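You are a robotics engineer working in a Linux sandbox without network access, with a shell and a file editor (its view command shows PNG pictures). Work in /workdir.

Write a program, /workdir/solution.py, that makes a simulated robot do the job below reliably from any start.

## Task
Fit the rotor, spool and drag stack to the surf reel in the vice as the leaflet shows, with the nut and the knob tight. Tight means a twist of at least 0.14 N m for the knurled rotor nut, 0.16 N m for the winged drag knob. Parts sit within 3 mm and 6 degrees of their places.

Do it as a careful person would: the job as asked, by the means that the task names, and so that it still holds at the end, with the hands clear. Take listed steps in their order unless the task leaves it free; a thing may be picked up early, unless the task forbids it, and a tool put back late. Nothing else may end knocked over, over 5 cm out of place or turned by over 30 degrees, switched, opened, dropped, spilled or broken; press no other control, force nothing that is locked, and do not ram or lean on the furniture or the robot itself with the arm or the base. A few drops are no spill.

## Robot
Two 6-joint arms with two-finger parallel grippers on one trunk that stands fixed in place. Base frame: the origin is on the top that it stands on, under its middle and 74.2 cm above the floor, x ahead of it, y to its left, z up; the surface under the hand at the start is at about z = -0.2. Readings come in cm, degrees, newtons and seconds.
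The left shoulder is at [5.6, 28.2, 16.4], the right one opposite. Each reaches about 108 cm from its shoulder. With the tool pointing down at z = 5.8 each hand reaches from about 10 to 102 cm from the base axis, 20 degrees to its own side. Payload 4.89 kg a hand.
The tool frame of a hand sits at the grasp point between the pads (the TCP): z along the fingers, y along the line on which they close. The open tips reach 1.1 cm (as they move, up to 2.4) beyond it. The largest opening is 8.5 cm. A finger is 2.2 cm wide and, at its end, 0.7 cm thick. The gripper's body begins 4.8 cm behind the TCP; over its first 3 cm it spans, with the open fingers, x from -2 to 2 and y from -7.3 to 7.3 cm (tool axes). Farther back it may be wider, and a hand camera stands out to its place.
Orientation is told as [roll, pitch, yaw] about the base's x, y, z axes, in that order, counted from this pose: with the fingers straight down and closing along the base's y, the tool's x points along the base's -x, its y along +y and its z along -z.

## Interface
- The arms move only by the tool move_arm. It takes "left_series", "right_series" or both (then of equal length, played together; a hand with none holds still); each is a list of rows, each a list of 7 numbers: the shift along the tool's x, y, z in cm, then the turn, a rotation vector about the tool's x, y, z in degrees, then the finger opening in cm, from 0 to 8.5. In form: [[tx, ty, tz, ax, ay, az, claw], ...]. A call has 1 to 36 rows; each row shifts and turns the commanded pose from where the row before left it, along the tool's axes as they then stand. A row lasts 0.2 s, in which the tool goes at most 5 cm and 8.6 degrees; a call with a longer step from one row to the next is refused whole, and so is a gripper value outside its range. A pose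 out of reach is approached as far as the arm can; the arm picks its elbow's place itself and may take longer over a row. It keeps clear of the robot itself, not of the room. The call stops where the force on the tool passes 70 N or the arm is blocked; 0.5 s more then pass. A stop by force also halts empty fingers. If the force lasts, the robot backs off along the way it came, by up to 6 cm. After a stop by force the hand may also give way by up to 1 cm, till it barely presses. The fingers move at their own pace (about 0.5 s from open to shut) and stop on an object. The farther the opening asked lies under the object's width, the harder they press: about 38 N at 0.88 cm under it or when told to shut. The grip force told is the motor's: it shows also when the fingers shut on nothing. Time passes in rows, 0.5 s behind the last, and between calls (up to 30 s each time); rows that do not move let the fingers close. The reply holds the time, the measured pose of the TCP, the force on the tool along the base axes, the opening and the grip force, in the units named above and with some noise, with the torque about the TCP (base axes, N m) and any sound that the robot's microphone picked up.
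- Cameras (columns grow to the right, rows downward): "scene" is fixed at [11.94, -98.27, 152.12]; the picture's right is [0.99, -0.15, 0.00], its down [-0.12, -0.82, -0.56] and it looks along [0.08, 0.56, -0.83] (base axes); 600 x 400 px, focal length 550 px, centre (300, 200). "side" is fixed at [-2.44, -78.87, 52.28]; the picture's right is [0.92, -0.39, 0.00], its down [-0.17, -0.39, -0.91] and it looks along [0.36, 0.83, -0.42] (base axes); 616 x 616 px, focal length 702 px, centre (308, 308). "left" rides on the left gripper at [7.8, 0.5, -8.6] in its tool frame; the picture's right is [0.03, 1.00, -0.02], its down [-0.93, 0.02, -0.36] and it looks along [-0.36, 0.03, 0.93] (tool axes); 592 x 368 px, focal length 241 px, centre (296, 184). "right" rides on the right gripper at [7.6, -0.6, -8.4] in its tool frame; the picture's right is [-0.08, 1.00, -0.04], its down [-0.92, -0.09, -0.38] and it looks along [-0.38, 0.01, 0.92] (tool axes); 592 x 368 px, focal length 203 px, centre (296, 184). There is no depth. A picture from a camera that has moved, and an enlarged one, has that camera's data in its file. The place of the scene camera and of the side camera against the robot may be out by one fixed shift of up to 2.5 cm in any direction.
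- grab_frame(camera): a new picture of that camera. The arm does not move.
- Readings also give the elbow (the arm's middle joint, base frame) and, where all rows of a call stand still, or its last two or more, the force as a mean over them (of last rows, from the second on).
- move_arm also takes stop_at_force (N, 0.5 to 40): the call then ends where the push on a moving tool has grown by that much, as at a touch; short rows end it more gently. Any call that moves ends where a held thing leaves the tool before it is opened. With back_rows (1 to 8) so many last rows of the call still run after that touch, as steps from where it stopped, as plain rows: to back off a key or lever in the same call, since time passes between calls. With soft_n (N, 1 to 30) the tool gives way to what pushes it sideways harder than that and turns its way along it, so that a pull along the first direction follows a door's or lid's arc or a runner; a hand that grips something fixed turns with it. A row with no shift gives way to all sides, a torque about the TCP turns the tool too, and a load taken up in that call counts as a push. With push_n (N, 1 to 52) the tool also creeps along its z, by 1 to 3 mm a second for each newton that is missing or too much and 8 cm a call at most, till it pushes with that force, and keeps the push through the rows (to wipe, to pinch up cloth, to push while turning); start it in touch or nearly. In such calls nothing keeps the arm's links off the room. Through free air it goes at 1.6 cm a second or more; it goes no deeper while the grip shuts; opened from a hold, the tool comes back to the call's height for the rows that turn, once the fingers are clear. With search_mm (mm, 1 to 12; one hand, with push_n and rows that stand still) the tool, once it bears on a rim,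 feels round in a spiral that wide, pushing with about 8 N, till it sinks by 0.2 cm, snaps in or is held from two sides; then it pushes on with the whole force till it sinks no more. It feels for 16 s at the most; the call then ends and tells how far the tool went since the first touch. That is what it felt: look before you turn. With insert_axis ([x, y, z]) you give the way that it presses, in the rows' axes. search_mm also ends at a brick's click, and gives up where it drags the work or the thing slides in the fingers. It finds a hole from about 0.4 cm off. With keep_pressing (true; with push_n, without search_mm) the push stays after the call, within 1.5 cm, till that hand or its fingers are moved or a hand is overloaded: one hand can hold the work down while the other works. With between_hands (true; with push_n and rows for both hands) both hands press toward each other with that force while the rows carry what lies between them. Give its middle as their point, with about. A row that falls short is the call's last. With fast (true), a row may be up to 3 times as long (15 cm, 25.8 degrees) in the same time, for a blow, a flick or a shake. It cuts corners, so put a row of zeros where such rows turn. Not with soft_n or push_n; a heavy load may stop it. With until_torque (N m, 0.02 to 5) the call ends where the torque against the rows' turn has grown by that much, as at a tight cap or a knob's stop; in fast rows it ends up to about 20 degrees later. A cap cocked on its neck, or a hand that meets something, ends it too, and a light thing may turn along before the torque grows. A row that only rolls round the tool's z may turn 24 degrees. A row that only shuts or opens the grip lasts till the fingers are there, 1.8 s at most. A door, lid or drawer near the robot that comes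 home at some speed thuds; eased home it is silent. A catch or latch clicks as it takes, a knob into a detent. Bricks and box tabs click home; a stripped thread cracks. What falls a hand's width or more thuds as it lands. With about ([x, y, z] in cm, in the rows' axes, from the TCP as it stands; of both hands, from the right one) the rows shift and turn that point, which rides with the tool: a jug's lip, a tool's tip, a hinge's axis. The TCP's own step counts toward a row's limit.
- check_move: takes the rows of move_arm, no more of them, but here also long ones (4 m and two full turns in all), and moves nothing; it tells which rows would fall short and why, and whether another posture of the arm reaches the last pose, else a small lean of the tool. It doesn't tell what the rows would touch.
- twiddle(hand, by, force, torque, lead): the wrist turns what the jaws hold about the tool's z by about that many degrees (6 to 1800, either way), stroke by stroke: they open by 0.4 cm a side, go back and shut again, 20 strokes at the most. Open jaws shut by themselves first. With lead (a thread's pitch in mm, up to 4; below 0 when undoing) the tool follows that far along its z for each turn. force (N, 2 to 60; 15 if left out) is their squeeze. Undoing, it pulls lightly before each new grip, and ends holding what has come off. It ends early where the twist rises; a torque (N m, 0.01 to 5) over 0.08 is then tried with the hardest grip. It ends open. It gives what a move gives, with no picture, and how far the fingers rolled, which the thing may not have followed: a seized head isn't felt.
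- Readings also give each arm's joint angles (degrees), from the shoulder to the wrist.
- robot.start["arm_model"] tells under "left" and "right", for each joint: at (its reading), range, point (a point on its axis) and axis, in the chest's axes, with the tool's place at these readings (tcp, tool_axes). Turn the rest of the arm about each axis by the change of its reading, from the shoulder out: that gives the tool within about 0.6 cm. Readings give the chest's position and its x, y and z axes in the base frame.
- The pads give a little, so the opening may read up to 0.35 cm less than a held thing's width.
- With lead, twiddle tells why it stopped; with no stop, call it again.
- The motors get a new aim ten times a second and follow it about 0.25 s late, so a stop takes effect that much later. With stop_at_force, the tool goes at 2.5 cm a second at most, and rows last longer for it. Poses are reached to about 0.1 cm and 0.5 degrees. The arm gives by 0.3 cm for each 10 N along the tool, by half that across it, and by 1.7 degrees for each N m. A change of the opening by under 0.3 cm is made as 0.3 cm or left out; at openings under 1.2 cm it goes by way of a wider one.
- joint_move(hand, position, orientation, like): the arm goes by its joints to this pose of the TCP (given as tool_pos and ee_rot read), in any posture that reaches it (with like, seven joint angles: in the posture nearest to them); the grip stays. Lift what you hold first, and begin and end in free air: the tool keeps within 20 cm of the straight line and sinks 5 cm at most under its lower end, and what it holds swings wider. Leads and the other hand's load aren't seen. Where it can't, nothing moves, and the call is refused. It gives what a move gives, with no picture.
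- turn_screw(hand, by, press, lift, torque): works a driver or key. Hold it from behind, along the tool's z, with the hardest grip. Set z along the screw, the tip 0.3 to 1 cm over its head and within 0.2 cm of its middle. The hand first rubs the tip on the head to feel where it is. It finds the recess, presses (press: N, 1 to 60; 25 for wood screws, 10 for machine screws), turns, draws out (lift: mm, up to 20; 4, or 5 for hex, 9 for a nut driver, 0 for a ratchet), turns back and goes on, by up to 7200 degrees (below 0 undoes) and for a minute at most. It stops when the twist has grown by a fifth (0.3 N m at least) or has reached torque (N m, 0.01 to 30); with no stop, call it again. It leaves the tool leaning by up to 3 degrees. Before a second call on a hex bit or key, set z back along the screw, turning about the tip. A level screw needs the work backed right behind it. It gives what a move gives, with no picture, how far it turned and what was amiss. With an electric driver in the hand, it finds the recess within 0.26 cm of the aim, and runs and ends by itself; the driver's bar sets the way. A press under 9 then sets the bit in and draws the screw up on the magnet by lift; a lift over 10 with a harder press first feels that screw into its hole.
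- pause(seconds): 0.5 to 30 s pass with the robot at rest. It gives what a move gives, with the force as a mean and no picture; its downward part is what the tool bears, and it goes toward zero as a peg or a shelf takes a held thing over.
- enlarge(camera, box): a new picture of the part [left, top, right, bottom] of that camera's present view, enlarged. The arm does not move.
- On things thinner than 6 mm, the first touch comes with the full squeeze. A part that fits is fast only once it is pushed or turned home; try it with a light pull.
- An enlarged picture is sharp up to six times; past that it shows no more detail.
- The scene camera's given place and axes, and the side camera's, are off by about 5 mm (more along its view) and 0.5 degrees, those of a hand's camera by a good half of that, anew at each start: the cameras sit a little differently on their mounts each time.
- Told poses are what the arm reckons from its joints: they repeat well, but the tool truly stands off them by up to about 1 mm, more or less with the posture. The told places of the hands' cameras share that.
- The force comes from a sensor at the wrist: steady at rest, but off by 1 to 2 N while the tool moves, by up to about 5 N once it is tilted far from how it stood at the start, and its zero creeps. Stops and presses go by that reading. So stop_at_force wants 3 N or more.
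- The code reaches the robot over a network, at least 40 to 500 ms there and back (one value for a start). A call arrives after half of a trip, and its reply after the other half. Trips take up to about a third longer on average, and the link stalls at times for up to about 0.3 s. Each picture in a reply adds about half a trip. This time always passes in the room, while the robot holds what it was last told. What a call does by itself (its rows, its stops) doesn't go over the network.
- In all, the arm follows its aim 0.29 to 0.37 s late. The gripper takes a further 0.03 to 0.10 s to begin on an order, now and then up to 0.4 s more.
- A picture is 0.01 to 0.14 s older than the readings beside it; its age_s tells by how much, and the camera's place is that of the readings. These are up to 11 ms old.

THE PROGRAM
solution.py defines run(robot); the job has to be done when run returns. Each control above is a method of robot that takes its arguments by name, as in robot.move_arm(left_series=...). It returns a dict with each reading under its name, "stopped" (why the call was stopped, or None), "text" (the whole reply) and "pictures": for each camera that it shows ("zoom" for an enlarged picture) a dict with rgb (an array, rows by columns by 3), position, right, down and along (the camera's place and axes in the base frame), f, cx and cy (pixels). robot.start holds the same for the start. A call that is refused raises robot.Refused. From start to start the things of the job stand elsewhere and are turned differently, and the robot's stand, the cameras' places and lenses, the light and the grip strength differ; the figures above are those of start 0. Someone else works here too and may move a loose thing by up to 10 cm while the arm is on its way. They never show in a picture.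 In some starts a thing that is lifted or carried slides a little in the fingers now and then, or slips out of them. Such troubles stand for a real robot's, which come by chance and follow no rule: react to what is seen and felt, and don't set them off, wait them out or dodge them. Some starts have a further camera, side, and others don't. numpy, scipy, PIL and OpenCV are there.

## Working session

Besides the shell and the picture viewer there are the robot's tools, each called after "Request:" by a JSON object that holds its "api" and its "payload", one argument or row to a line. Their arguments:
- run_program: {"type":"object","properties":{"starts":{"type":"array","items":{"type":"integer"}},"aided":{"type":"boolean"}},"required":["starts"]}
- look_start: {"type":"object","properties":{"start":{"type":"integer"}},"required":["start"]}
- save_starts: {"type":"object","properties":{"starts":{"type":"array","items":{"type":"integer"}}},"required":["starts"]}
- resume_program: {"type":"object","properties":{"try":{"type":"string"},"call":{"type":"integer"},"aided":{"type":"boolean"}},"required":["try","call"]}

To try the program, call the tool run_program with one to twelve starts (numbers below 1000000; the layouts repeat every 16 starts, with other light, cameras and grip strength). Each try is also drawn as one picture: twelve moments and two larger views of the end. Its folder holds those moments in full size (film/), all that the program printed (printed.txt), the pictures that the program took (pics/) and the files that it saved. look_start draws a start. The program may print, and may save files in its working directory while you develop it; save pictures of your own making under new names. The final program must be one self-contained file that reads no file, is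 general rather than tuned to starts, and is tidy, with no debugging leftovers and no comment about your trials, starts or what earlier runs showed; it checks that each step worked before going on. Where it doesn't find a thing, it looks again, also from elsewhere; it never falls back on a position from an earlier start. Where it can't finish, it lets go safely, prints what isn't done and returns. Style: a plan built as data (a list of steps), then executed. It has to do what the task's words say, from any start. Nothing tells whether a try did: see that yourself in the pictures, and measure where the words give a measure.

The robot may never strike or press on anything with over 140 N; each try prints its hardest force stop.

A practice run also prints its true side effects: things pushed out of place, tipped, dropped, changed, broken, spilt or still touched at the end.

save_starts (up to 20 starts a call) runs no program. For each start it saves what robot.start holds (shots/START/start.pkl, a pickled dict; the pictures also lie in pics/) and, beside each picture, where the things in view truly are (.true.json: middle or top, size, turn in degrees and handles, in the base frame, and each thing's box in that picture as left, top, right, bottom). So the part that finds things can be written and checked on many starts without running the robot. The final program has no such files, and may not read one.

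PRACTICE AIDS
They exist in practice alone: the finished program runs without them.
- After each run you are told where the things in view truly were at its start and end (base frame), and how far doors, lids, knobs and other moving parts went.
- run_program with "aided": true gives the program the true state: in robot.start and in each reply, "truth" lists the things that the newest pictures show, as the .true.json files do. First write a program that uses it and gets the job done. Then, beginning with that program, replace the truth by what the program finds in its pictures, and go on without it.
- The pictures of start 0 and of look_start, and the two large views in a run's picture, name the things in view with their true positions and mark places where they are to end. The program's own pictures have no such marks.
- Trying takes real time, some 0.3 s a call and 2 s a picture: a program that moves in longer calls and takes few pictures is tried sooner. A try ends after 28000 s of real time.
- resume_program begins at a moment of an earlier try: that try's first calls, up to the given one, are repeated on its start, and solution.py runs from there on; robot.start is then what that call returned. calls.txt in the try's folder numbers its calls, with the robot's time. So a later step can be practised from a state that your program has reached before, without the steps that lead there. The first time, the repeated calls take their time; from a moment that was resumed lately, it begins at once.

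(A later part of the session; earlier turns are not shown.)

```bash
cd /workdir && cat src/a_geometry.py src/b1_shapes.py src/b2_parts.py
```

```text
"""Assembles the surf reel in the vice in the order of its leaflet.

Lengths are in cm, angles in degrees, poses are 4 x 4 matrices in the base frame.
A part's own frame has its origin in the middle of its foot and z along its bore.
"""
import itertools
from dataclasses import dataclass, field
from functools import cached_property

import cv2
import numpy as np
from scipy import ndimage
from scipy.optimize import least_squares
from scipy.spatial.distance import cdist
from scipy.spatial.transform import Rotation

X, Y, Z = np.eye(3)
WIDE_OPEN = 8.5
AMPLE = 4.0   # a gap beyond which more room is of no use
ROOMY = 2.2   # the gap that a hand keeps while it moves fast
TOUCH = 4.5   # the force (N) at which a careful move stops


class Trouble(Exception):
    """A step did not work out as it should."""


class Lost(Trouble):
    """A part is not where it was, or not in the fingers."""


# ---------------------------------------------------------------- geometry

def norm(v):
    return np.linalg.norm(v, axis=-1)


def unit(v):
    return v / (np.linalg.norm(v, axis=-1, keepdims=True) + 1e-12)


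def wrap(degrees, period=360):
    return (degrees + period / 2) % period - period / 2


def heading(v):
    return np.degrees(np.arctan2(v[1], v[0]))


def angle_between(a, b):
    return np.degrees(np.arctan2(norm(np.cross(a, b)), a @ b))


def level(degrees):
    """Level unit vectors with these headings."""
    a = np.radians(degrees)
    return np.stack([np.cos(a), np.sin(a), 0 * a], -1)


def shift(v):
    pose = np.eye(4)
    pose[:3, 3] = v
    return pose


def turn(rotvec):
    pose = np.eye(4)
    pose[:3, :3] = cv2.Rodrigues(np.radians(np.asarray(rotvec, float)))[0]
    return pose


def frame(x, y, z, origin):
    pose = np.eye(4)
    pose[:3] = np.stack([x, y, z, origin], 1)
    return pose


def swivel(a, b):
    """The shortest turn that takes one direction to another."""
    return turn(unit(np.cross(a, b)) * angle_between(a, b))


def rotvec_of(pose):
    return Rotation.from_matrix(pose[:3, :3]).as_rotvec(degrees=True)


def place(pose):
    return pose[:3, 3]


def tilt_of(pose):
    return angle_between(Z, pose[:3, 2])


def inverse(pose):
    return np.linalg.inv(pose)


def carry(pose, points):
    return points @ pose[:3, :3].T + pose[:3, 3]


def grid(*axes):
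    return np.stack(np.meshgrid(*axes, indexing="ij"), -1)


def hand_down(position, yaw=0.0):
    """The pose of a tool that points straight down."""
    return shift(position) @ turn(Z * yaw) @ np.diag([-1.0, 1, -1, 1])


# ---------------------------------------------------------------- shapes, as rows of balls (x, y, z, radius)

def balls(points, radius):
    points = np.reshape(points, (-1, 3))
    return np.c_[points, np.full(len(points), radius)]


def rod(start, end, radius):
    return balls(np.linspace(start, end, int(norm(np.subtract(end, start)) / (0.7 * radius)) + 2), radius)


def block(*bounds, ball=0.3):
    points = grid(*(np.linspace(low + ball, high - ball, int((high - low) / (2.5 * ball)) + 1) for low, high in bounds))
    surface = np.ones(points.shape[:3], bool)
    surface[1:-1, 1:-1, :-1] = False
    return balls(points[surface], ball)


def drum(radius, low, high):
    ball = min(0.4, (high - low) / 2)
    rim = level(np.arange(0, 360, 35 / radius)) * (radius - ball)
    return balls([rim + Z * z for z in np.linspace(low + ball, high - ball, int(high - low) + 2)], ball)


def moved(pose, shape):
    return np.c_[carry(pose, shape[:, :3]), shape[:, 3]]


def bounds_of(shape):
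    return np.c_[(shape[:, :3] - shape[:, 3:]).min(0), (shape[:, :3] + shape[:, 3:]).max(0)]


def gap_between(shape, other):
    return np.min(cdist(shape[:, :3], other[:, :3]) - shape[:, 3:] - other[:, 3], initial=AMPLE)


def gaps_to_boxes(boxes, pose, shape):
    """The gaps between a shape's nearer balls and boxes that stand at this pose, each (low, high) along x, y and z."""
    local = moved(inverse(pose), shape)
    beyond = np.maximum(boxes[..., 0].min(0) - local[:, :3], local[:, :3] - boxes[..., 1].max(0))
    local = local[beyond.max(1) - local[:, 3] < AMPLE]
    outside = np.abs(local[:, None, :3] - boxes.mean(2)) - np.ptp(boxes, axis=2) / 2
    return np.min(norm(np.maximum(outside, 0)) + np.minimum(outside.max(2), 0) - local[:, 3:], axis=1)


def finger_reach(opening):
    """How far the fingertips stand beyond the TCP; they swing forward on an arc as they shut."""
    return np.sqrt(5.71 ** 2 - ((opening - 1.27) / 2) ** 2) - 3.27


def finger_boxes(opening):
    """Boxes round the fingers and their links in the tool's frame, the two pads first."""
    pad, tip = opening / 2, finger_reach(opening)
    one = np.array([[(-1.1, 1.1), (pad, pad + 0.7), (tip - 3.8, tip)],
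                    [(-0.9, 0.9), (pad, pad + 1.4), (tip - 4.2, tip - 0.7)],
                    [(-1.9, 1.9), (pad, pad + 3.2), (tip - 6.5, tip - 4.2)],
                    [(-2.0, 2.0), (0, 4.8 + 0.6 * pad), (tip - 7.8, tip - 6.5)],
                    [(-2.0, 2.0), (0, 6.2 + 0.26 * pad), (-9.5, tip - 7.8)]])
    other = one.copy()
    other[:, 1] = -one[:, 1, ::-1]
    return np.stack([one, other], 1).reshape(-1, 3, 2)


def hand_boxes(opening):
    """Boxes round the whole hand: the fingers, the body, and the camera with its bracket."""
    body, camera = [(-3.8, 3.8), (-3.8, 3.8), (-16, -8)], [(-5.5, 10.7), (-2.2, 2.2), (-14, -7.6)]
    return np.concatenate([finger_boxes(opening), [body, camera]])


# ---------------------------------------------------------------- the parts

ALL, NEAR, FAR = 0, 1, -1


@dataclass(frozen=True)
class Edge:
    """An edge of a part: points on it, their tangents, the side on which a camera sees it, its unevenness."""
    points: np.ndarray
    tangents: np.ndarray
    side: int = ALL
    rough: float = 0.0

    def seen_from(self, eye):
        facing = (np.cross(self.tangents, Z) * unit(eye - self.points)).sum(1)
        seen = (self.side == ALL) | (self.side * facing > 0.05)
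        return self.points[seen], self.tangents[seen]


@dataclass(frozen=True)
class Flanks:
    """The two outlines of a round or oval body: points along its middle, and its radii there along x, y and z."""
    points: np.ndarray
    radii: np.ndarray
    rough: float = 0.0

    def seen_from(self, eye):
        out = self.radii * unit(self.radii * np.cross(np.gradient(self.points, axis=0), eye - self.points))
        flanks = np.array([self.points + out, self.points - out])
        return flanks.reshape(-1, 3), unit(np.gradient(flanks, axis=1)).reshape(-1, 3)


def barrel(radius, low, high, rough=0.0):
    return Flanks(np.linspace(Z * low, Z * high, int(7 * (high - low)) + 2), np.array([radius, radius, 0]), rough)


def ring(radius, height, side=ALL, rough=0.0):
    out = level(np.arange(0, 360, 6 / radius ** 0.5))
    return Edge(out * radius + Z * height, np.cross(Z, out), side, rough)


def curve(points, side=ALL, rough=0.0):
    return Edge(points, unit(np.gradient(points, axis=0)), side, rough)


def rotor_arm(side):
    end = level(np.arange(0, 360, 15)) * [.65, .34, 0] + [0, 3.76 * side, 5.4]
    middles = np.linspace([0, 3.72 * side, 2], [0, 3.76 * side, 5.3], 25)
    return Flanks(middles, np.linspace([.93, .38, 0], [.65, .34, 0], 25)), curve(end, FAR)


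def rectangle(x, y, z, side):
    corners = np.array([[x, -y, z], [x, y, z], [-x, y, z], [-x, -y, z]])
    return [curve(np.linspace(a, b, int(8 * norm(b - a)))[1:-1], side) for a, b in zip(corners, np.roll(corners, -1, 0))]


@dataclass(frozen=True)
class Colour:
    """A range of colours: the hue with its spread, and bounds for saturation and brightness."""
    hue: float = 0
    spread: float = 180
    saturation: tuple = (0, 1)
    brightness: tuple = (30, 1000)

    def likeness(self, hsv):
        """1 for colours in the range, falling off to 0 outside it."""
        hue, saturation, brightness = np.moveaxis(hsv, -1, 0)
        off = (np.maximum(np.abs(wrap(hue - self.hue)) - self.spread, 0) / 6,
               (saturation - np.clip(saturation, *self.saturation)) / 0.08,
               (brightness - np.clip(brightness, *self.brightness)) / 20)
        return np.exp(-sum(v ** 2 for v in off))


RED = Colour(0, 12, (.6, 1))
ORANGE = Colour(10, 14, (.42, 1))
COPPER = Colour(30, 8, (.42, 1))
GOLD = Colour(45, 13, (.25, 1))
GREEN = Colour(150, 20, (.3, 1))
BLUE = Colour(226, 20, (.3, 1))
BLACK = Colour(saturation=(0, .35), brightness=(0, 85))
SILVER = Colour(saturation=(0, .16), brightness=(95, 1000))
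SEAL = Colour(345, 40, (.1, 1))


@dataclass(frozen=True)
class Band:
    """A flat ring of one colour on a part's upper side."""
    inner: float
    outer: float
    height: float
    colour: Colour


@dataclass(frozen=True)
class Grip:
    """A way to hold a part: its width there, the heights between which the fingertips end, the hand's turns."""
    width: float
    low: float
    high: float
    yaws: tuple = tuple(range(0, 360, 10))
    aside: tuple = (0, 0)
    demerit: float = 0.0

    def tool(self, yaw, tilt, floor):
        """The tool's pose in the part's frame, or None if the fingertips cannot get low enough above this floor."""
        ahead = np.clip(tilt / 40, -0.5, 0.5)
        height = max(self.low, floor + (1.1 - abs(ahead)) * abs(np.sin(np.radians(tilt))))
        if height > self.high:
            return None
        return hand_down([*self.aside, height], yaw) @ turn(Y * tilt) @ shift([ahead, 0, -finger_reach(self.width)])


@dataclass(frozen=True, eq=False)
class Part:
    name: str
    radius: float
    height: float
    edges: tuple
    bands: tuple = ()
    grips: tuple = ()
    shape: np.ndarray = None
    yaws: tuple = (0,)   # the turns about its bore in which it looks different

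    @cached_property
    def body(self):
        return drum(self.radius, 0, self.height) if self.shape is None else self.shape

    def middle(self, pose):
        return carry(pose, Z * self.height / 2)


def drag_disc(name, colour):
    return Part(name, 1.65, .15, (ring(1.64, .13, FAR), ring(1.64, .06, NEAR, .02), ring(.37, .13, rough=.02)),
                (Band(.35, 1.65, .15, colour),), (Grip(3.28, -.25, .05),))


BEARING = Part(
    "pinion bearing", 1.1, .8,
    (ring(.93, .81), ring(.70, .81), ring(1.08, .8, FAR), ring(1.1, .02, NEAR)),
    (Band(.93, 1.1, .8, SILVER), Band(.7, .93, .8, SEAL), Band(.52, .7, .8, SILVER)), (Grip(2.2, .25, .55),))
CLUTCH = Part(
    "roller clutch", 1.4, 1.55,
    (ring(1.35, 1.2, rough=.05), ring(1.25, 1.2, rough=.02), ring(.75, 1.53, FAR), ring(.75, 1.2, NEAR), ring(.6, 1.55)),
    (Band(.75, 1.34, 1.2, SILVER), Band(.54, .75, 1.5, GOLD)), (Grip(2.72, .45, .8),))
HOOD = Part(
    "clutch hood", 1.9, 1.85,
    (ring(1.9, 1.78), ring(.81, 1.79, NEAR), ring(1.9, .04, NEAR), barrel(1.9, .1, 1.7)),
    (Band(.8, 1.9, 1.8, ORANGE),), (Grip(3.8, .9, 1.3),))
BAIL = Flanks(level(np.arange(-75, 76, 3)) @ [[3.84, 0, .65], Y * 4.12, Z] + [.23, 0, 5.19], np.full(3, .07), .02)
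ROTOR = Part(
    "surf reel rotor", 4.3, 5.8,
    (ring(2.7, 2.04, FAR), ring(2.68, 0, NEAR), ring(.51, 1.89, NEAR), ring(.68, 2.17), BAIL,
     *rotor_arm(1), *rotor_arm(-1)),
    (Band(.58, 2.7, 2.2, BLUE),), tuple(Grip(.89, 4, 4.5, (0, 180), (0, y)) for y in (3.87, -3.87)),
    np.concatenate([drum(2.7, 0, 2.2), rod((0, 3.8, 1), (0, 3.8, 5.3), .6), rod((0, -3.8, 1), (0, -3.8, 5.3), .6),
                    balls(BAIL.points, .15)]), tuple(range(0, 360, 10)))
NUT = Part(
    "knurled rotor nut", 1.1, 1.4,
    (ring(1.08, 1.4, rough=.03), ring(.65, 1.4), ring(1.08, 0, NEAR, .03), barrel(1.09, .1, 1.3)),
    (Band(.58, 1.08, 1.4, GOLD),), (Grip(2.2, .5, 1),))
CLICK = Part(
    "click wheel", 1.1, .8,
    (ring(1.05, .8, rough=.06), ring(.455, .8), ring(.33, .68, FAR)),
    (Band(.42, 1.03, .8, GREEN),), (Grip(2.2, .2, .55),))
SPOOL = Part(
    "surf reel spool", 3.05, 4.35,
    (ring(2.96, 4.16), ring(1.85, 4.35), ring(3.05, .02, NEAR), ring(.31, 2.34)),
    (Band(1.86, 2.98, 4.3, SILVER),), (Grip(5.9, 3.4, 3.8),))
CARBON = drag_disc("carbon drag disc", BLACK)
STEEL = drag_disc("steel drag disc", SILVER)
BRONZE = drag_disc("bronze drag disc", COPPER)
PLATE = Part(
    "pressure plate", 1.65, .6,
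    (ring(1.65, .18, FAR), ring(1.65, .08, NEAR, .02), ring(.88, .58, rough=.02), ring(.38, .58, rough=.02)),
    (Band(.35, 1.65, .3, RED),), (Grip(3.28, -.2, .1),))
KNOB = Part(
    "winged drag knob", 2.1, 2.3,
    (ring(1.81, .95), ring(1.54, .95), ring(2.1, .79, FAR), ring(2.09, .62, NEAR), *rectangle(1.85, .47, 2.22, FAR)),
    (Band(1.81, 2.1, .9, BLACK), Band(1.5, 1.81, .95, GOLD)),
    (Grip(.98, 1.25, 1.8, (0, 180)), *(Grip(.98, 1.25, 1.8, (0, 180), (x, 0), .4) for x in (1, -1)),
     Grip(3.7, 1.25, 1.8, (90, 270), demerit=.4), Grip(4.2, .35, .55, demerit=.8)),
    yaws=tuple(range(0, 180, 10)))

# The reel's frame has its origin at the tip of the shaft and x towards the vice.
SHAFT_HEIGHT = 16.6
SHAFT = Part("shaft", 2, 0, (ring(2, -7.61), ring(1.22, -7.61), ring(.5, -7.99, NEAR), barrel(.5, -7.2, -5.3),
                             ring(.3, -3.78, NEAR), barrel(.3, -3.6, -1.3), ring(.12, 0)))
VICE = Part("vice", 0, 0, tuple(rectangle(3.4, 4.5, 0, ALL)))
VICE_PLATE = shift([10.6, 0, .6 - SHAFT_HEIGHT])
REEL_MARKS = ((BLUE, 0, -10.6), (BLUE, 1.5, -10.6), (BLUE, 4.5, -10.3), (BLUE, 6, -9.8), (BLUE, 7.5, -9.3),
              (GOLD, 0, -6.3), (GOLD, 0, -4.8))   # colour, x, z
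REEL_SHAPE = moved(shift(-Z * SHAFT_HEIGHT), np.concatenate([
    *(rod((-.5, 0, z), (1.4, 0, z), 1.9) for z in (3.4, 4.8, 6.2)), drum(2, 7, 9),                      # body
    rod((3, 0, 5.6), (9.5, 0, 7.9), .6), rod((9.5, 0, 7), (9.5, 0, 10.6), .8),                          # stem, foot
    rod((.9, -1.7, 5.4), (.9, 2.1, 5.4), .8), rod((.9, 2.4, 5.4), (.9, 3.7, 5.4), .55),                 # axle
    rod((.9, 3.8, 5.4), (-4.6, 4.8, 2.9), .35), rod((-4.6, 4.8, 2.9), (-4.6, 6, 2.9), .4),              # crank
    rod((-4.6, 7, 2.9), (-4.6, 7.5, 2.9), 1.25),                                                        # its knob
    block((7.2, 14), (-4.5, 4.5), (0, .6)), balls(grid([8.2, 13.1], [-3.6, 3.6], [.6]), .5),            # plate, bolts
    block((8.3, 13), (-2.6, 2.6), (.6, 9)),                                                             # jaws
    rod((11.8, -3, 7), (11.8, -5, 7), .7), rod((11.8, -4.9, 4), (11.8, -4.9, 10), .35)]))               # screw
```

```bash
cd /workdir && cat src/c_vision.py src/d_bench.py
```

```text
# ---------------------------------------------------------------- pictures

BENCH_COLOUR = np.array([135, 150, 146])
COARSE = 2   # by how much a picture is shrunk for a wide search


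def lookup(image, pixels):
    """The image's values at these pixel places, nought outside it."""
    flat = pixels.reshape(-1, pixels.shape[-2], 2).astype(np.float32) - 0.5
    values = cv2.remap(image, flat, None, cv2.INTER_LINEAR)
    return values.reshape(pixels.shape[:-1] + image.shape[2:])


class Picture:
    """A picture from a hand's camera, placed with that camera's present calibration."""

    def __init__(self, raw, camera, tool, opening):
        self.camera, self.tool, self.opening = camera, tool, opening
        self.rgb = np.asarray(raw["rgb"], np.uint8)
        self.size = np.array(self.rgb.shape[1::-1])
        self.f, self.centre = raw["f"], np.array([raw["cx"], raw["cy"]])
        self.told = frame(raw["right"], raw["down"], raw["along"], raw["position"])

    @property
    def pose(self):
        return self.told @ self.camera.correction

    def project(self, points):
        local = carry(inverse(self.pose), points)
        return self.centre + self.f * local[..., :2] / np.maximum(local[..., 2:], 0.1)

    def rays(self, pixels):
        local = np.concatenate([(pixels - self.centre) / self.f, np.ones_like(pixels[..., :1])], -1)
        return unit(local @ self.pose[:3, :3].T)

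    def shows(self, pixels):
        return lookup(self.unhidden, pixels) > 0

    def mask(self, shape, point):
        """Marks as hidden what this shape covers in front of the point."""
        depths = carry(inverse(self.pose), shape[:, :3])[:, 2]
        ahead = (depths > shape[:, 3] + 3) & (depths < carry(inverse(self.pose), point)[2] - 1.5)
        for pixel, radius in zip(self.project(shape[ahead, :3]), self.f * (shape[ahead, 3] + 0.1) / depths[ahead]):
            cv2.circle(self.unhidden, pixel.astype(int).tolist(), int(radius), 0, -1)

    @cached_property
    def unhidden(self):
        """0 where the hand's own fingers or other known things hide the view, else 1."""
        mask = np.ones(self.rgb.shape[:2], np.uint8)
        for box in finger_boxes(self.opening):
            corners = self.project(carry(self.tool, grid(*box).reshape(-1, 3)))
            cv2.fillConvexPoly(mask, cv2.convexHull(corners.astype(np.int32)), 0)
        return mask

    @cached_property
    def colours(self):
        """The picture with exposure and colour cast taken out, reckoned from the pale bench in it."""
        sample = cv2.blur(self.rgb, (7, 7))[::4, ::4].reshape(-1, 3) + 1.0
        bright = sample[sample.min(1) > 0.45 * np.percentile(sample.min(1), 95)]
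        green = np.log(bright[:, 1] / bright[:, 0])
        low, high = np.percentile(green, [65, 90])
        bench = np.median(bright[(green >= low) & (green <= high)], axis=0)
        return (self.rgb * (BENCH_COLOUR / bench)).astype(np.float32)

    @cached_property
    def hsv(self):
        return cv2.cvtColor(cv2.GaussianBlur(self.colours, (0, 0), 0.7), cv2.COLOR_RGB2HSV)

    @cached_property
    def edges(self):
        return 2.5 * cv2.GaussianBlur(edge_field(self.colours, 0.03), (0, 0), 1.0)

    @cached_property
    def coarse_edges(self):
        small = cv2.resize(self.colours, None, fx=1 / COARSE, fy=1 / COARSE, interpolation=cv2.INTER_AREA)
        shown = cv2.resize(self.unhidden, small.shape[1::-1])[..., None]
        return cv2.GaussianBlur(edge_field(small, 0.03) * shown, (0, 0), 1.2)

    def from_above(self, image, chart, height):
        """An image of this picture's size, redrawn on the chart as if all of it lay at this height."""
        corners = np.array([[0, 0], [1, 0], [0, 1]])
        origin, right, down = carry(inverse(self.pose), np.c_[chart.places(corners), np.full(3, height)])
        lens = np.array([[self.f, 0, self.centre[0] - 0.5], [0, self.f, self.centre[1] - 0.5], [0, 0, 1]])
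        warp = lens @ np.c_[down - origin, right - origin, origin]
        return cv2.warpPerspective(image, warp, chart.shape[::-1], flags=cv2.INTER_LINEAR | cv2.WARP_INVERSE_MAP)


class Chart:
    """A raster over a level rectangle; its first index runs along x, its second along y."""

    def __init__(self, low, high, cell):
        self.low, self.cell = np.array(low[:2], float), cell
        self.shape = tuple(int(n) for n in (np.array(high[:2]) - self.low) / cell)

    def places(self, indices):
        return self.low + self.cell * np.asarray(indices)

    def indices(self, places):
        return np.round((places[..., :2] - self.low) / self.cell).astype(int)


def is_bare(colours):
    """Where the colours are those of the bare bench, lit or shaded."""
    red, green, blue = np.moveaxis(np.log((colours + 1) / BENCH_COLOUR), -1, 0)
    return (np.abs(green - red - 0.02) < 0.065) & (np.abs(green - blue) < 0.07) & (np.abs(green + 0.15) < 0.55)


def edge_field(colours, faint):
    """Thin edges of a picture as (cos, sin) of twice their normal's angle, up to 1 long."""
    smooth = cv2.GaussianBlur(np.log(colours + 20), (0, 0), 1.0)
    gx, gy = cv2.Sobel(smooth, -1, 1, 0) / 8, cv2.Sobel(smooth, -1, 0, 1) / 8
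    double = np.dstack([(gx * gx - gy * gy).sum(2), (2 * gx * gy).sum(2)])
    strength = np.sqrt(norm(double))
    normal = np.arctan2(double[..., 1], double[..., 0]) / 2
    step = np.dstack([np.cos(normal), np.sin(normal)])
    pixels = grid(*map(np.arange, strength.shape))[..., ::-1] + 0.5
    ridge = (strength >= lookup(strength, pixels + step)) & (strength > lookup(strength, pixels - step))
    weight = ridge * strength ** 2 / (strength ** 2 + faint ** 2)
    return (unit(double) * weight[..., None]).astype(np.float32)


# ---------------------------------------------------------------- fitting a part's edges

def outline(part, pose, picture):
    """Points on the part's visible edges (its own frame), their normals in the picture, their play in pixels."""
    eye = carry(inverse(pose), place(picture.pose))
    pieces = [edge.seen_from(eye) for edge in part.edges]
    points, tangents = map(np.concatenate, zip(*pieces))
    rough = np.repeat([edge.rough for edge in part.edges], [len(piece[0]) for piece in pieces])
    pixels = picture.project(carry(pose, points))
    along = unit(picture.project(carry(pose, points + 0.01 * tangents)) - pixels)
    play = np.hypot(0.7, np.hypot(rough, 0.012) * picture.f / norm(eye))
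    return points, along[:, ::-1] * [1, -1], play


def doubled(normals):
    return np.stack([normals[..., 0] ** 2 - normals[..., 1] ** 2, 2 * normals[..., 0] * normals[..., 1]], -1)


def correlate(image, kernel):
    image, kernel = np.atleast_3d(image, kernel.astype(np.float32))
    return sum(cv2.filter2D(image[..., i], -1, kernel[..., i], borderType=cv2.BORDER_CONSTANT)
               for i in range(image.shape[2]))


def slide_onto(part, pose, shifts, pictures):
    """Picks the shift of a guessed pose by which its outline lies best on the edges. Returns score and pose."""
    middle = carry(pose, part.edges[0].points.mean(0))
    scores = 0
    for picture in pictures:
        points, normals, _ = outline(part, pose, picture)
        offsets = np.round((picture.project(carry(pose, points)) - picture.project(middle)) / COARSE).astype(int)
        half = np.abs(offsets).max()
        kernel = np.zeros((2 * half + 1, 2 * half + 1, 2))
        np.add.at(kernel, (offsets[:, 1] + half, offsets[:, 0] + half), doubled(normals) / len(points))
        scores += lookup(correlate(picture.coarse_edges, kernel), picture.project(middle + shifts) / COARSE)
    return scores.max(), shift(shifts.reshape(-1, 3)[scores.argmax()]) @ pose


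def match_edges(part, pose, picture, reach):
    """Pairs the outline with the edges next to it. Returns a pose's misfits and the count of points tried."""
    points, normals, play = outline(part, pose, picture)
    pixels = picture.project(carry(pose, points))
    steps = np.arange(-16, 16.1, 0.5)
    lines = pixels[:, None] + normals[:, None] * steps[:, None]
    profiles = lookup(picture.colours, np.clip(lines, 1, picture.size - 1))
    slope = norm(ndimage.gaussian_filter1d(profiles, 2.0, axis=1, order=1))
    contrast = slope / (profiles.mean(2) + 20)
    crest = (slope >= np.roll(slope, 1, 1)) & (slope > np.roll(slope, -1, 1)) & (contrast > 0.006)
    merit = crest * np.sqrt(contrast) * np.exp(-0.5 * (steps / (reach * play[:, None])) ** 2)
    index = merit[:, 1:-1].argmax(1) + 1
    rows = np.arange(len(points))
    before, at, after = (slope[rows, index + i] for i in (-1, 0, 1))
    offset = steps[index] + 0.25 * np.clip((after - before) / (2 * at - before - after + 1e-9), -1, 1)
    shown = picture.shows(pixels)
    found = (merit[rows, index] > 1e-3) & shown
    edges = pixels + normals * offset[:, None]

    def misfit(other):
        return (((picture.project(carry(other, points)) - edges) * normals).sum(1) / play)[found]
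    return misfit, max(shown.sum(), len(points) / 3)


def tamed(misfits, scale):
    """Misfits with the large ones cut down, so that stray edges weigh little."""
    return scale * np.sign(misfits) * np.sqrt(np.log1p((misfits / scale) ** 2))


def refine(part, pose, pictures, belief=lambda pose: []):
    """Fits the outline to the edges. Returns the pose and the share of the outline that lies on edges."""
    for reach in (5, 3, 2, 2):
        matches = [match_edges(part, pose, picture, reach) for picture in pictures]

        def misfits(x):
            other = pose @ shift(x[:3]) @ turn(x[3:] * 20)
            return np.concatenate([tamed(misfit(other), reach / 2) for misfit, _ in matches] + [belief(other), x])
        x = least_squares(misfits, np.zeros(6), max_nfev=12).x
        pose = pose @ shift(x[:3]) @ turn(x[3:] * 20)
    support = np.mean([np.sum(np.abs(misfit(pose)) < 1.5) / count for misfit, count in matches])
    return pose, support


def locate(part, guesses, shifts, pictures, belief=lambda pose: []):
    """Of the guesses, each with any of the shifts, the pose that the pictures bear out best, and its support."""
    slid = sorted((slide_onto(part, guess, shifts, pictures) for guess in guesses), key=lambda fit: -fit[0])
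    return max((refine(part, pose, pictures, belief) for _, pose in slid[:4]), key=lambda fit: fit[1])


def hunt(part, spot, pictures):
    """The pose of a part that stands or leans somewhere about this spot, and its support."""
    shifts = within(1.2, 1.2, 1.1, step=0.08)
    leans = [np.eye(4)] + [turn(level(side) * tilt) for tilt in (13, 27) for side in range(0, 360, 45)]
    yaws = sorted(part.yaws, key=lambda yaw: -slide_onto(part, shift(spot) @ turn(Z * yaw), shifts, pictures)[0])
    best = locate(part, [shift(spot) @ lean @ turn(Z * yaw) for lean in leans for yaw in yaws[:3]], shifts, pictures)
    for step in (6, 3):
        nudged = [best[0] @ turn(step * axis) for axis in (X, Y, Z, -X, -Y, -Z)]
        best = max(best, locate(part, nudged, within(0.5, 0.5, 0.3), pictures), key=lambda fit: fit[1])
    return best


def within(*reach, step=0.07):
    """A lattice of shifts that go this far either way along x, y and z."""
    return grid(*(np.linspace(-r, r, 2 * int(r / step) + 1) for r in reach))


def near(expected, spread, axes=np.eye(4)):
    """The belief that a pose is as expected, give or take a spread along and about each of these axes."""
    def belief(pose):
        change = inverse(axes) @ pose @ inverse(expected) @ axes
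        return np.r_[place(change), rotvec_of(change)] / spread
    return belief


def likeness(part, pose, picture):
    """How well the colours at this pose are the part's, from 0 to 1."""
    shares = []
    for band in part.bands:
        radii = np.linspace(band.inner, band.outer, 5)[1:-1, None, None]
        pixels = picture.project(carry(pose, level(np.arange(0, 360, 10)) * radii + Z * band.height))
        shown = picture.shows(pixels)
        shares.append(np.sum(lookup(band.colour.likeness(picture.hsv), pixels) * shown) / (shown.sum() + 1))
    return np.prod(shares) ** (1 / len(shares))


def sightings(part, picture, ground):
    """Places where a picture from straight above shows rings and colours like the part's, as (x, y, score)."""
    depth = place(picture.pose)[2] - ground - part.bands[0].height
    scale = picture.f / depth
    half = int(max(band.outer for band in part.bands) * scale) + 2
    offsets = grid(*[np.arange(-half, half + 1.0)] * 2)[..., ::-1]
    radii = {radius for band in part.bands for radius in (band.inner, band.outer)}
    rings = sum(np.clip(1 - np.abs(norm(offsets) - radius * scale), 0, 1) / radius ** 0.5 for radius in radii)
    score = correlate(picture.edges, doubled(unit(offsets)) * rings[..., None] / rings.sum())
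    for band in part.bands:
        width = max((band.outer - band.inner) / 2, 0.8 / scale)
        area = np.clip(1 - np.abs(norm(offsets) / scale - (band.inner + band.outer) / 2) / width, 0, 1)
        share = correlate(band.colour.likeness(picture.hsv) * picture.unhidden, area / area.sum())
        score *= np.maximum(share, 0) ** (1 / len(part.bands))
    peaks = (score > 0.2) & (score == ndimage.maximum_filter(score, 2 * half))
    rays = picture.rays(np.argwhere(peaks)[:, ::-1] + 0.5)
    return np.c_[place(picture.pose)[:2] - rays[:, :2] / rays[:, 2:] * depth, score[peaks]]


@dataclass
class Camera:
    """What is known of a hand's camera beyond the data that come with its pictures."""
    correction: np.ndarray = field(default_factory=lambda: np.eye(4))

    def calibrate(self, views, tip):
        """Finds the correction with which all views of the bare shaft agree. Returns the shaft's tip, or None."""
        guesses = [shift(tip + Z * rise) for rise in (-0.8, 0, 0.8)]
        upright = near(guesses[1], [2, 2, 1, 0.2, 0.2, 0.2], guesses[1])
        marks = np.outer([0, -7.6], Z)
        seen = [view.project(carry(locate(SHAFT, guesses, within(2, 2, 0, step=0.05), [view], upright)[0], marks))
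                for view in views]
        misfits = [lambda pose: np.ravel([view.project(carry(pose, marks)) for view in views]) - np.ravel(seen)]

        def all_misfits(x):
            self.correction = shift(x[:3]) @ turn(x[3:6])
            return np.concatenate([misfit(shift(x[6:])) for misfit in misfits] + [x[:6] / 0.3])
        x = np.r_[np.zeros(6), tip]
        for reach in (6, 3, 2.5, 2.5):
            x = least_squares(all_misfits, x, loss="soft_l1").x
            all_misfits(x)
            misfits = [match_edges(SHAFT, shift(x[6:]), view, reach)[0] for view in views]
        if np.mean(np.abs(all_misfits(x)) < 1.5) > 0.72:
            return x[6:]
        self.correction = np.eye(4)
        return None


# ---------------------------------------------------------------- the workplace

BOARD = 0.8          # the thickness of a parts board, and the height of the posts on it
LEAFLET_SLOPE = 1.9
LEAFLET_HEIGHT = 27.0
WORK_RADIUS = 58.0   # what lies farther from the reel belongs to another job


class Bench:
    """What the pictures from above have shown of the workplace, and what has been done there since."""

    def __init__(self, parts):
        self.loose = list(parts)
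        self.fitted = []
        self.pictures = []
        self.sightings = {part: np.empty((0, 3)) for part in parts}
        self.reel = None
        self.height = 0.0
        self.chart = Chart((-20, -90), (95, 110), 0.5)
        self.bare = np.zeros(self.chart.shape, bool)
        self.walls = np.empty((0, 3))
        self.backdrop = balls([], 0)

    def find_reel(self):
        """Finds the reel roughly, as the place where the pictures agree on the colours of its body, stem and pinion."""
        chart = Chart((5, -50), (70, 60), 0.25)
        shares = []
        for colour, _, z in REEL_MARKS:
            seen = sum(p.from_above(np.dstack([colour.likeness(p.hsv) * p.unhidden, p.unhidden]), chart, SHAFT_HEIGHT + z)
                       for p in self.pictures)
            shares.append(np.sqrt(cv2.GaussianBlur(seen[..., 0] / np.maximum(seen[..., 1], 1), (0, 0), 1.2)))
        yaws = np.arange(-180, 180, 4)
        scores = np.array([np.mean([ndimage.shift(share, -level(yaw)[:2] * x / chart.cell, order=0)
                                    for share, (_, x, _) in zip(shares, REEL_MARKS)], axis=0) for yaw in yaws])
        if scores.max() < 0.7:
            raise Trouble("the reel is not to be seen")
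        best = np.unravel_index(scores.argmax(), scores.shape)
        self.reel = shift([*chart.places(best[1:]), SHAFT_HEIGHT]) @ turn(Z * yaws[best[0]])

    def fix_reel(self, tip):
        """Takes the measured tip of the shaft, and finds the reel's exact heading by the edges of the vice."""
        def fit(pose):
            total = 0.0
            for picture in self.pictures:
                points, normals, _ = outline(VICE, pose @ VICE_PLATE, picture)
                total += np.sum(lookup(picture.edges, picture.project(carry(pose @ VICE_PLATE, points))) * doubled(normals))
            return total
        yaws = heading(self.reel[:3, 0]) + np.arange(-12, 12, 0.25)
        self.reel = max((shift(tip) @ turn(Z * yaw) for yaw in yaws), key=fit)
        self.height = tip[2] - SHAFT_HEIGHT

    def map_surroundings(self):
        """Finds the bare bench. Walls may stand at its sides and back, and leaflets rise behind the last of it."""
        layers = np.array([p.from_above(np.dstack([cv2.GaussianBlur(p.colours, (0, 0), 1.2), p.unhidden]),
                                        self.chart, self.height) for p in self.pictures])
        hidden = np.repeat(layers[..., 3:] < 0.99, 3, axis=-1)
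        mosaic = np.ma.median(np.ma.array(layers[..., :3], mask=hidden), axis=0).filled(0)
        patches = ndimage.label(ndimage.binary_opening(is_bare(mosaic), np.ones((7, 7))))[0]
        self.bare = (patches > 0) & (np.bincount(patches.ravel())[patches] > 400)
        if not self.bare.any():
            raise Trouble("the bench is not to be seen")

        places = self.chart.places(np.argwhere(self.bare))
        outward = level(wrap(cv2.minAreaRect(places.astype(np.float32))[2], 90) + np.array([-90, 0, 90]))[:, :2]
        self.walls = np.c_[outward, (places @ outward.T).max(0)]

        cells = self.chart.places(grid(*map(np.arange, self.chart.shape)))
        last = ndimage.grey_closing(np.where(self.bare, cells[..., 0], -99).max(0), 56)
        foot = np.c_[last + 0.5, cells[0, :, 1], 0 * last + self.height][last > 0][::4]
        rises = np.arange(0, LEAFLET_HEIGHT + 1, 1.5)
        self.backdrop = balls([foot + [rise / LEAFLET_SLOPE, 0, rise] for rise in rises], 0.8)

    def note(self, picture):
        """Adds the parts that a picture from above seems to show."""
        picture.mask(np.concatenate([moved(self.reel, REEL_SHAPE), *self.fitted]), place(self.reel) - Z * 12)
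        for part in set(self.loose):
            seen = sightings(part, picture, self.height + BOARD)
            inside = np.all(seen[:, :2] @ self.walls[:, :2].T < self.walls[:, 2], axis=1)
            seen = seen[inside & (norm(seen[:, :2] - place(self.reel)[:2]) < WORK_RADIUS)]
            self.sightings[part] = np.concatenate([self.sightings[part], seen])

    def forget(self, spot, radius, parts=None):
        for part in parts or self.sightings:
            self.sightings[part] = self.sightings[part][norm(self.sightings[part][:, :2] - spot[:2]) > radius]

    def leads(self, part, least):
        """The spots at which the part was sighted with at least this merit, the best first."""
        seen, leads = self.sightings[part][np.argsort(-self.sightings[part][:, 2])], []
        while len(seen):
            same = norm(seen[:, :2] - seen[0, :2]) < 1.5
            merit = np.r_[seen[same, 2], 0, 0][:3] @ [0.6, 0.25, 0.15]
            leads.append((merit, np.r_[seen[0, :2], self.height + BOARD]))
            seen = seen[~same]
        return [spot for merit, spot in sorted(leads, key=lambda lead: -lead[0]) if merit >= least]

    def all_sighted(self):
        return all(len(self.leads(part, 0.5)) >= self.loose.count(part) for part in self.loose)

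    def obstacles(self, without=None):
        """All that stands on the bench, but for the part or the shaft at the given spot."""
        if self.reel is None:
            return self.backdrop
        things = [(place(self.reel), rod(-Z * 7.6, -Z * 0.3, 0.5))]
        for part in set(self.loose):
            top = part.height + BOARD * (part.height < BOARD)
            things += [(spot, drum(part.radius, -BOARD, top)) for spot in self.leads(part, 0.3)[:self.loose.count(part)]]
        shapes = [moved(shift(spot), shape) for spot, shape in things if without is None or norm((spot - without)[:2]) > 2]
        return np.concatenate([self.backdrop, moved(self.reel, REEL_SHAPE), *self.fitted, *shapes])
```

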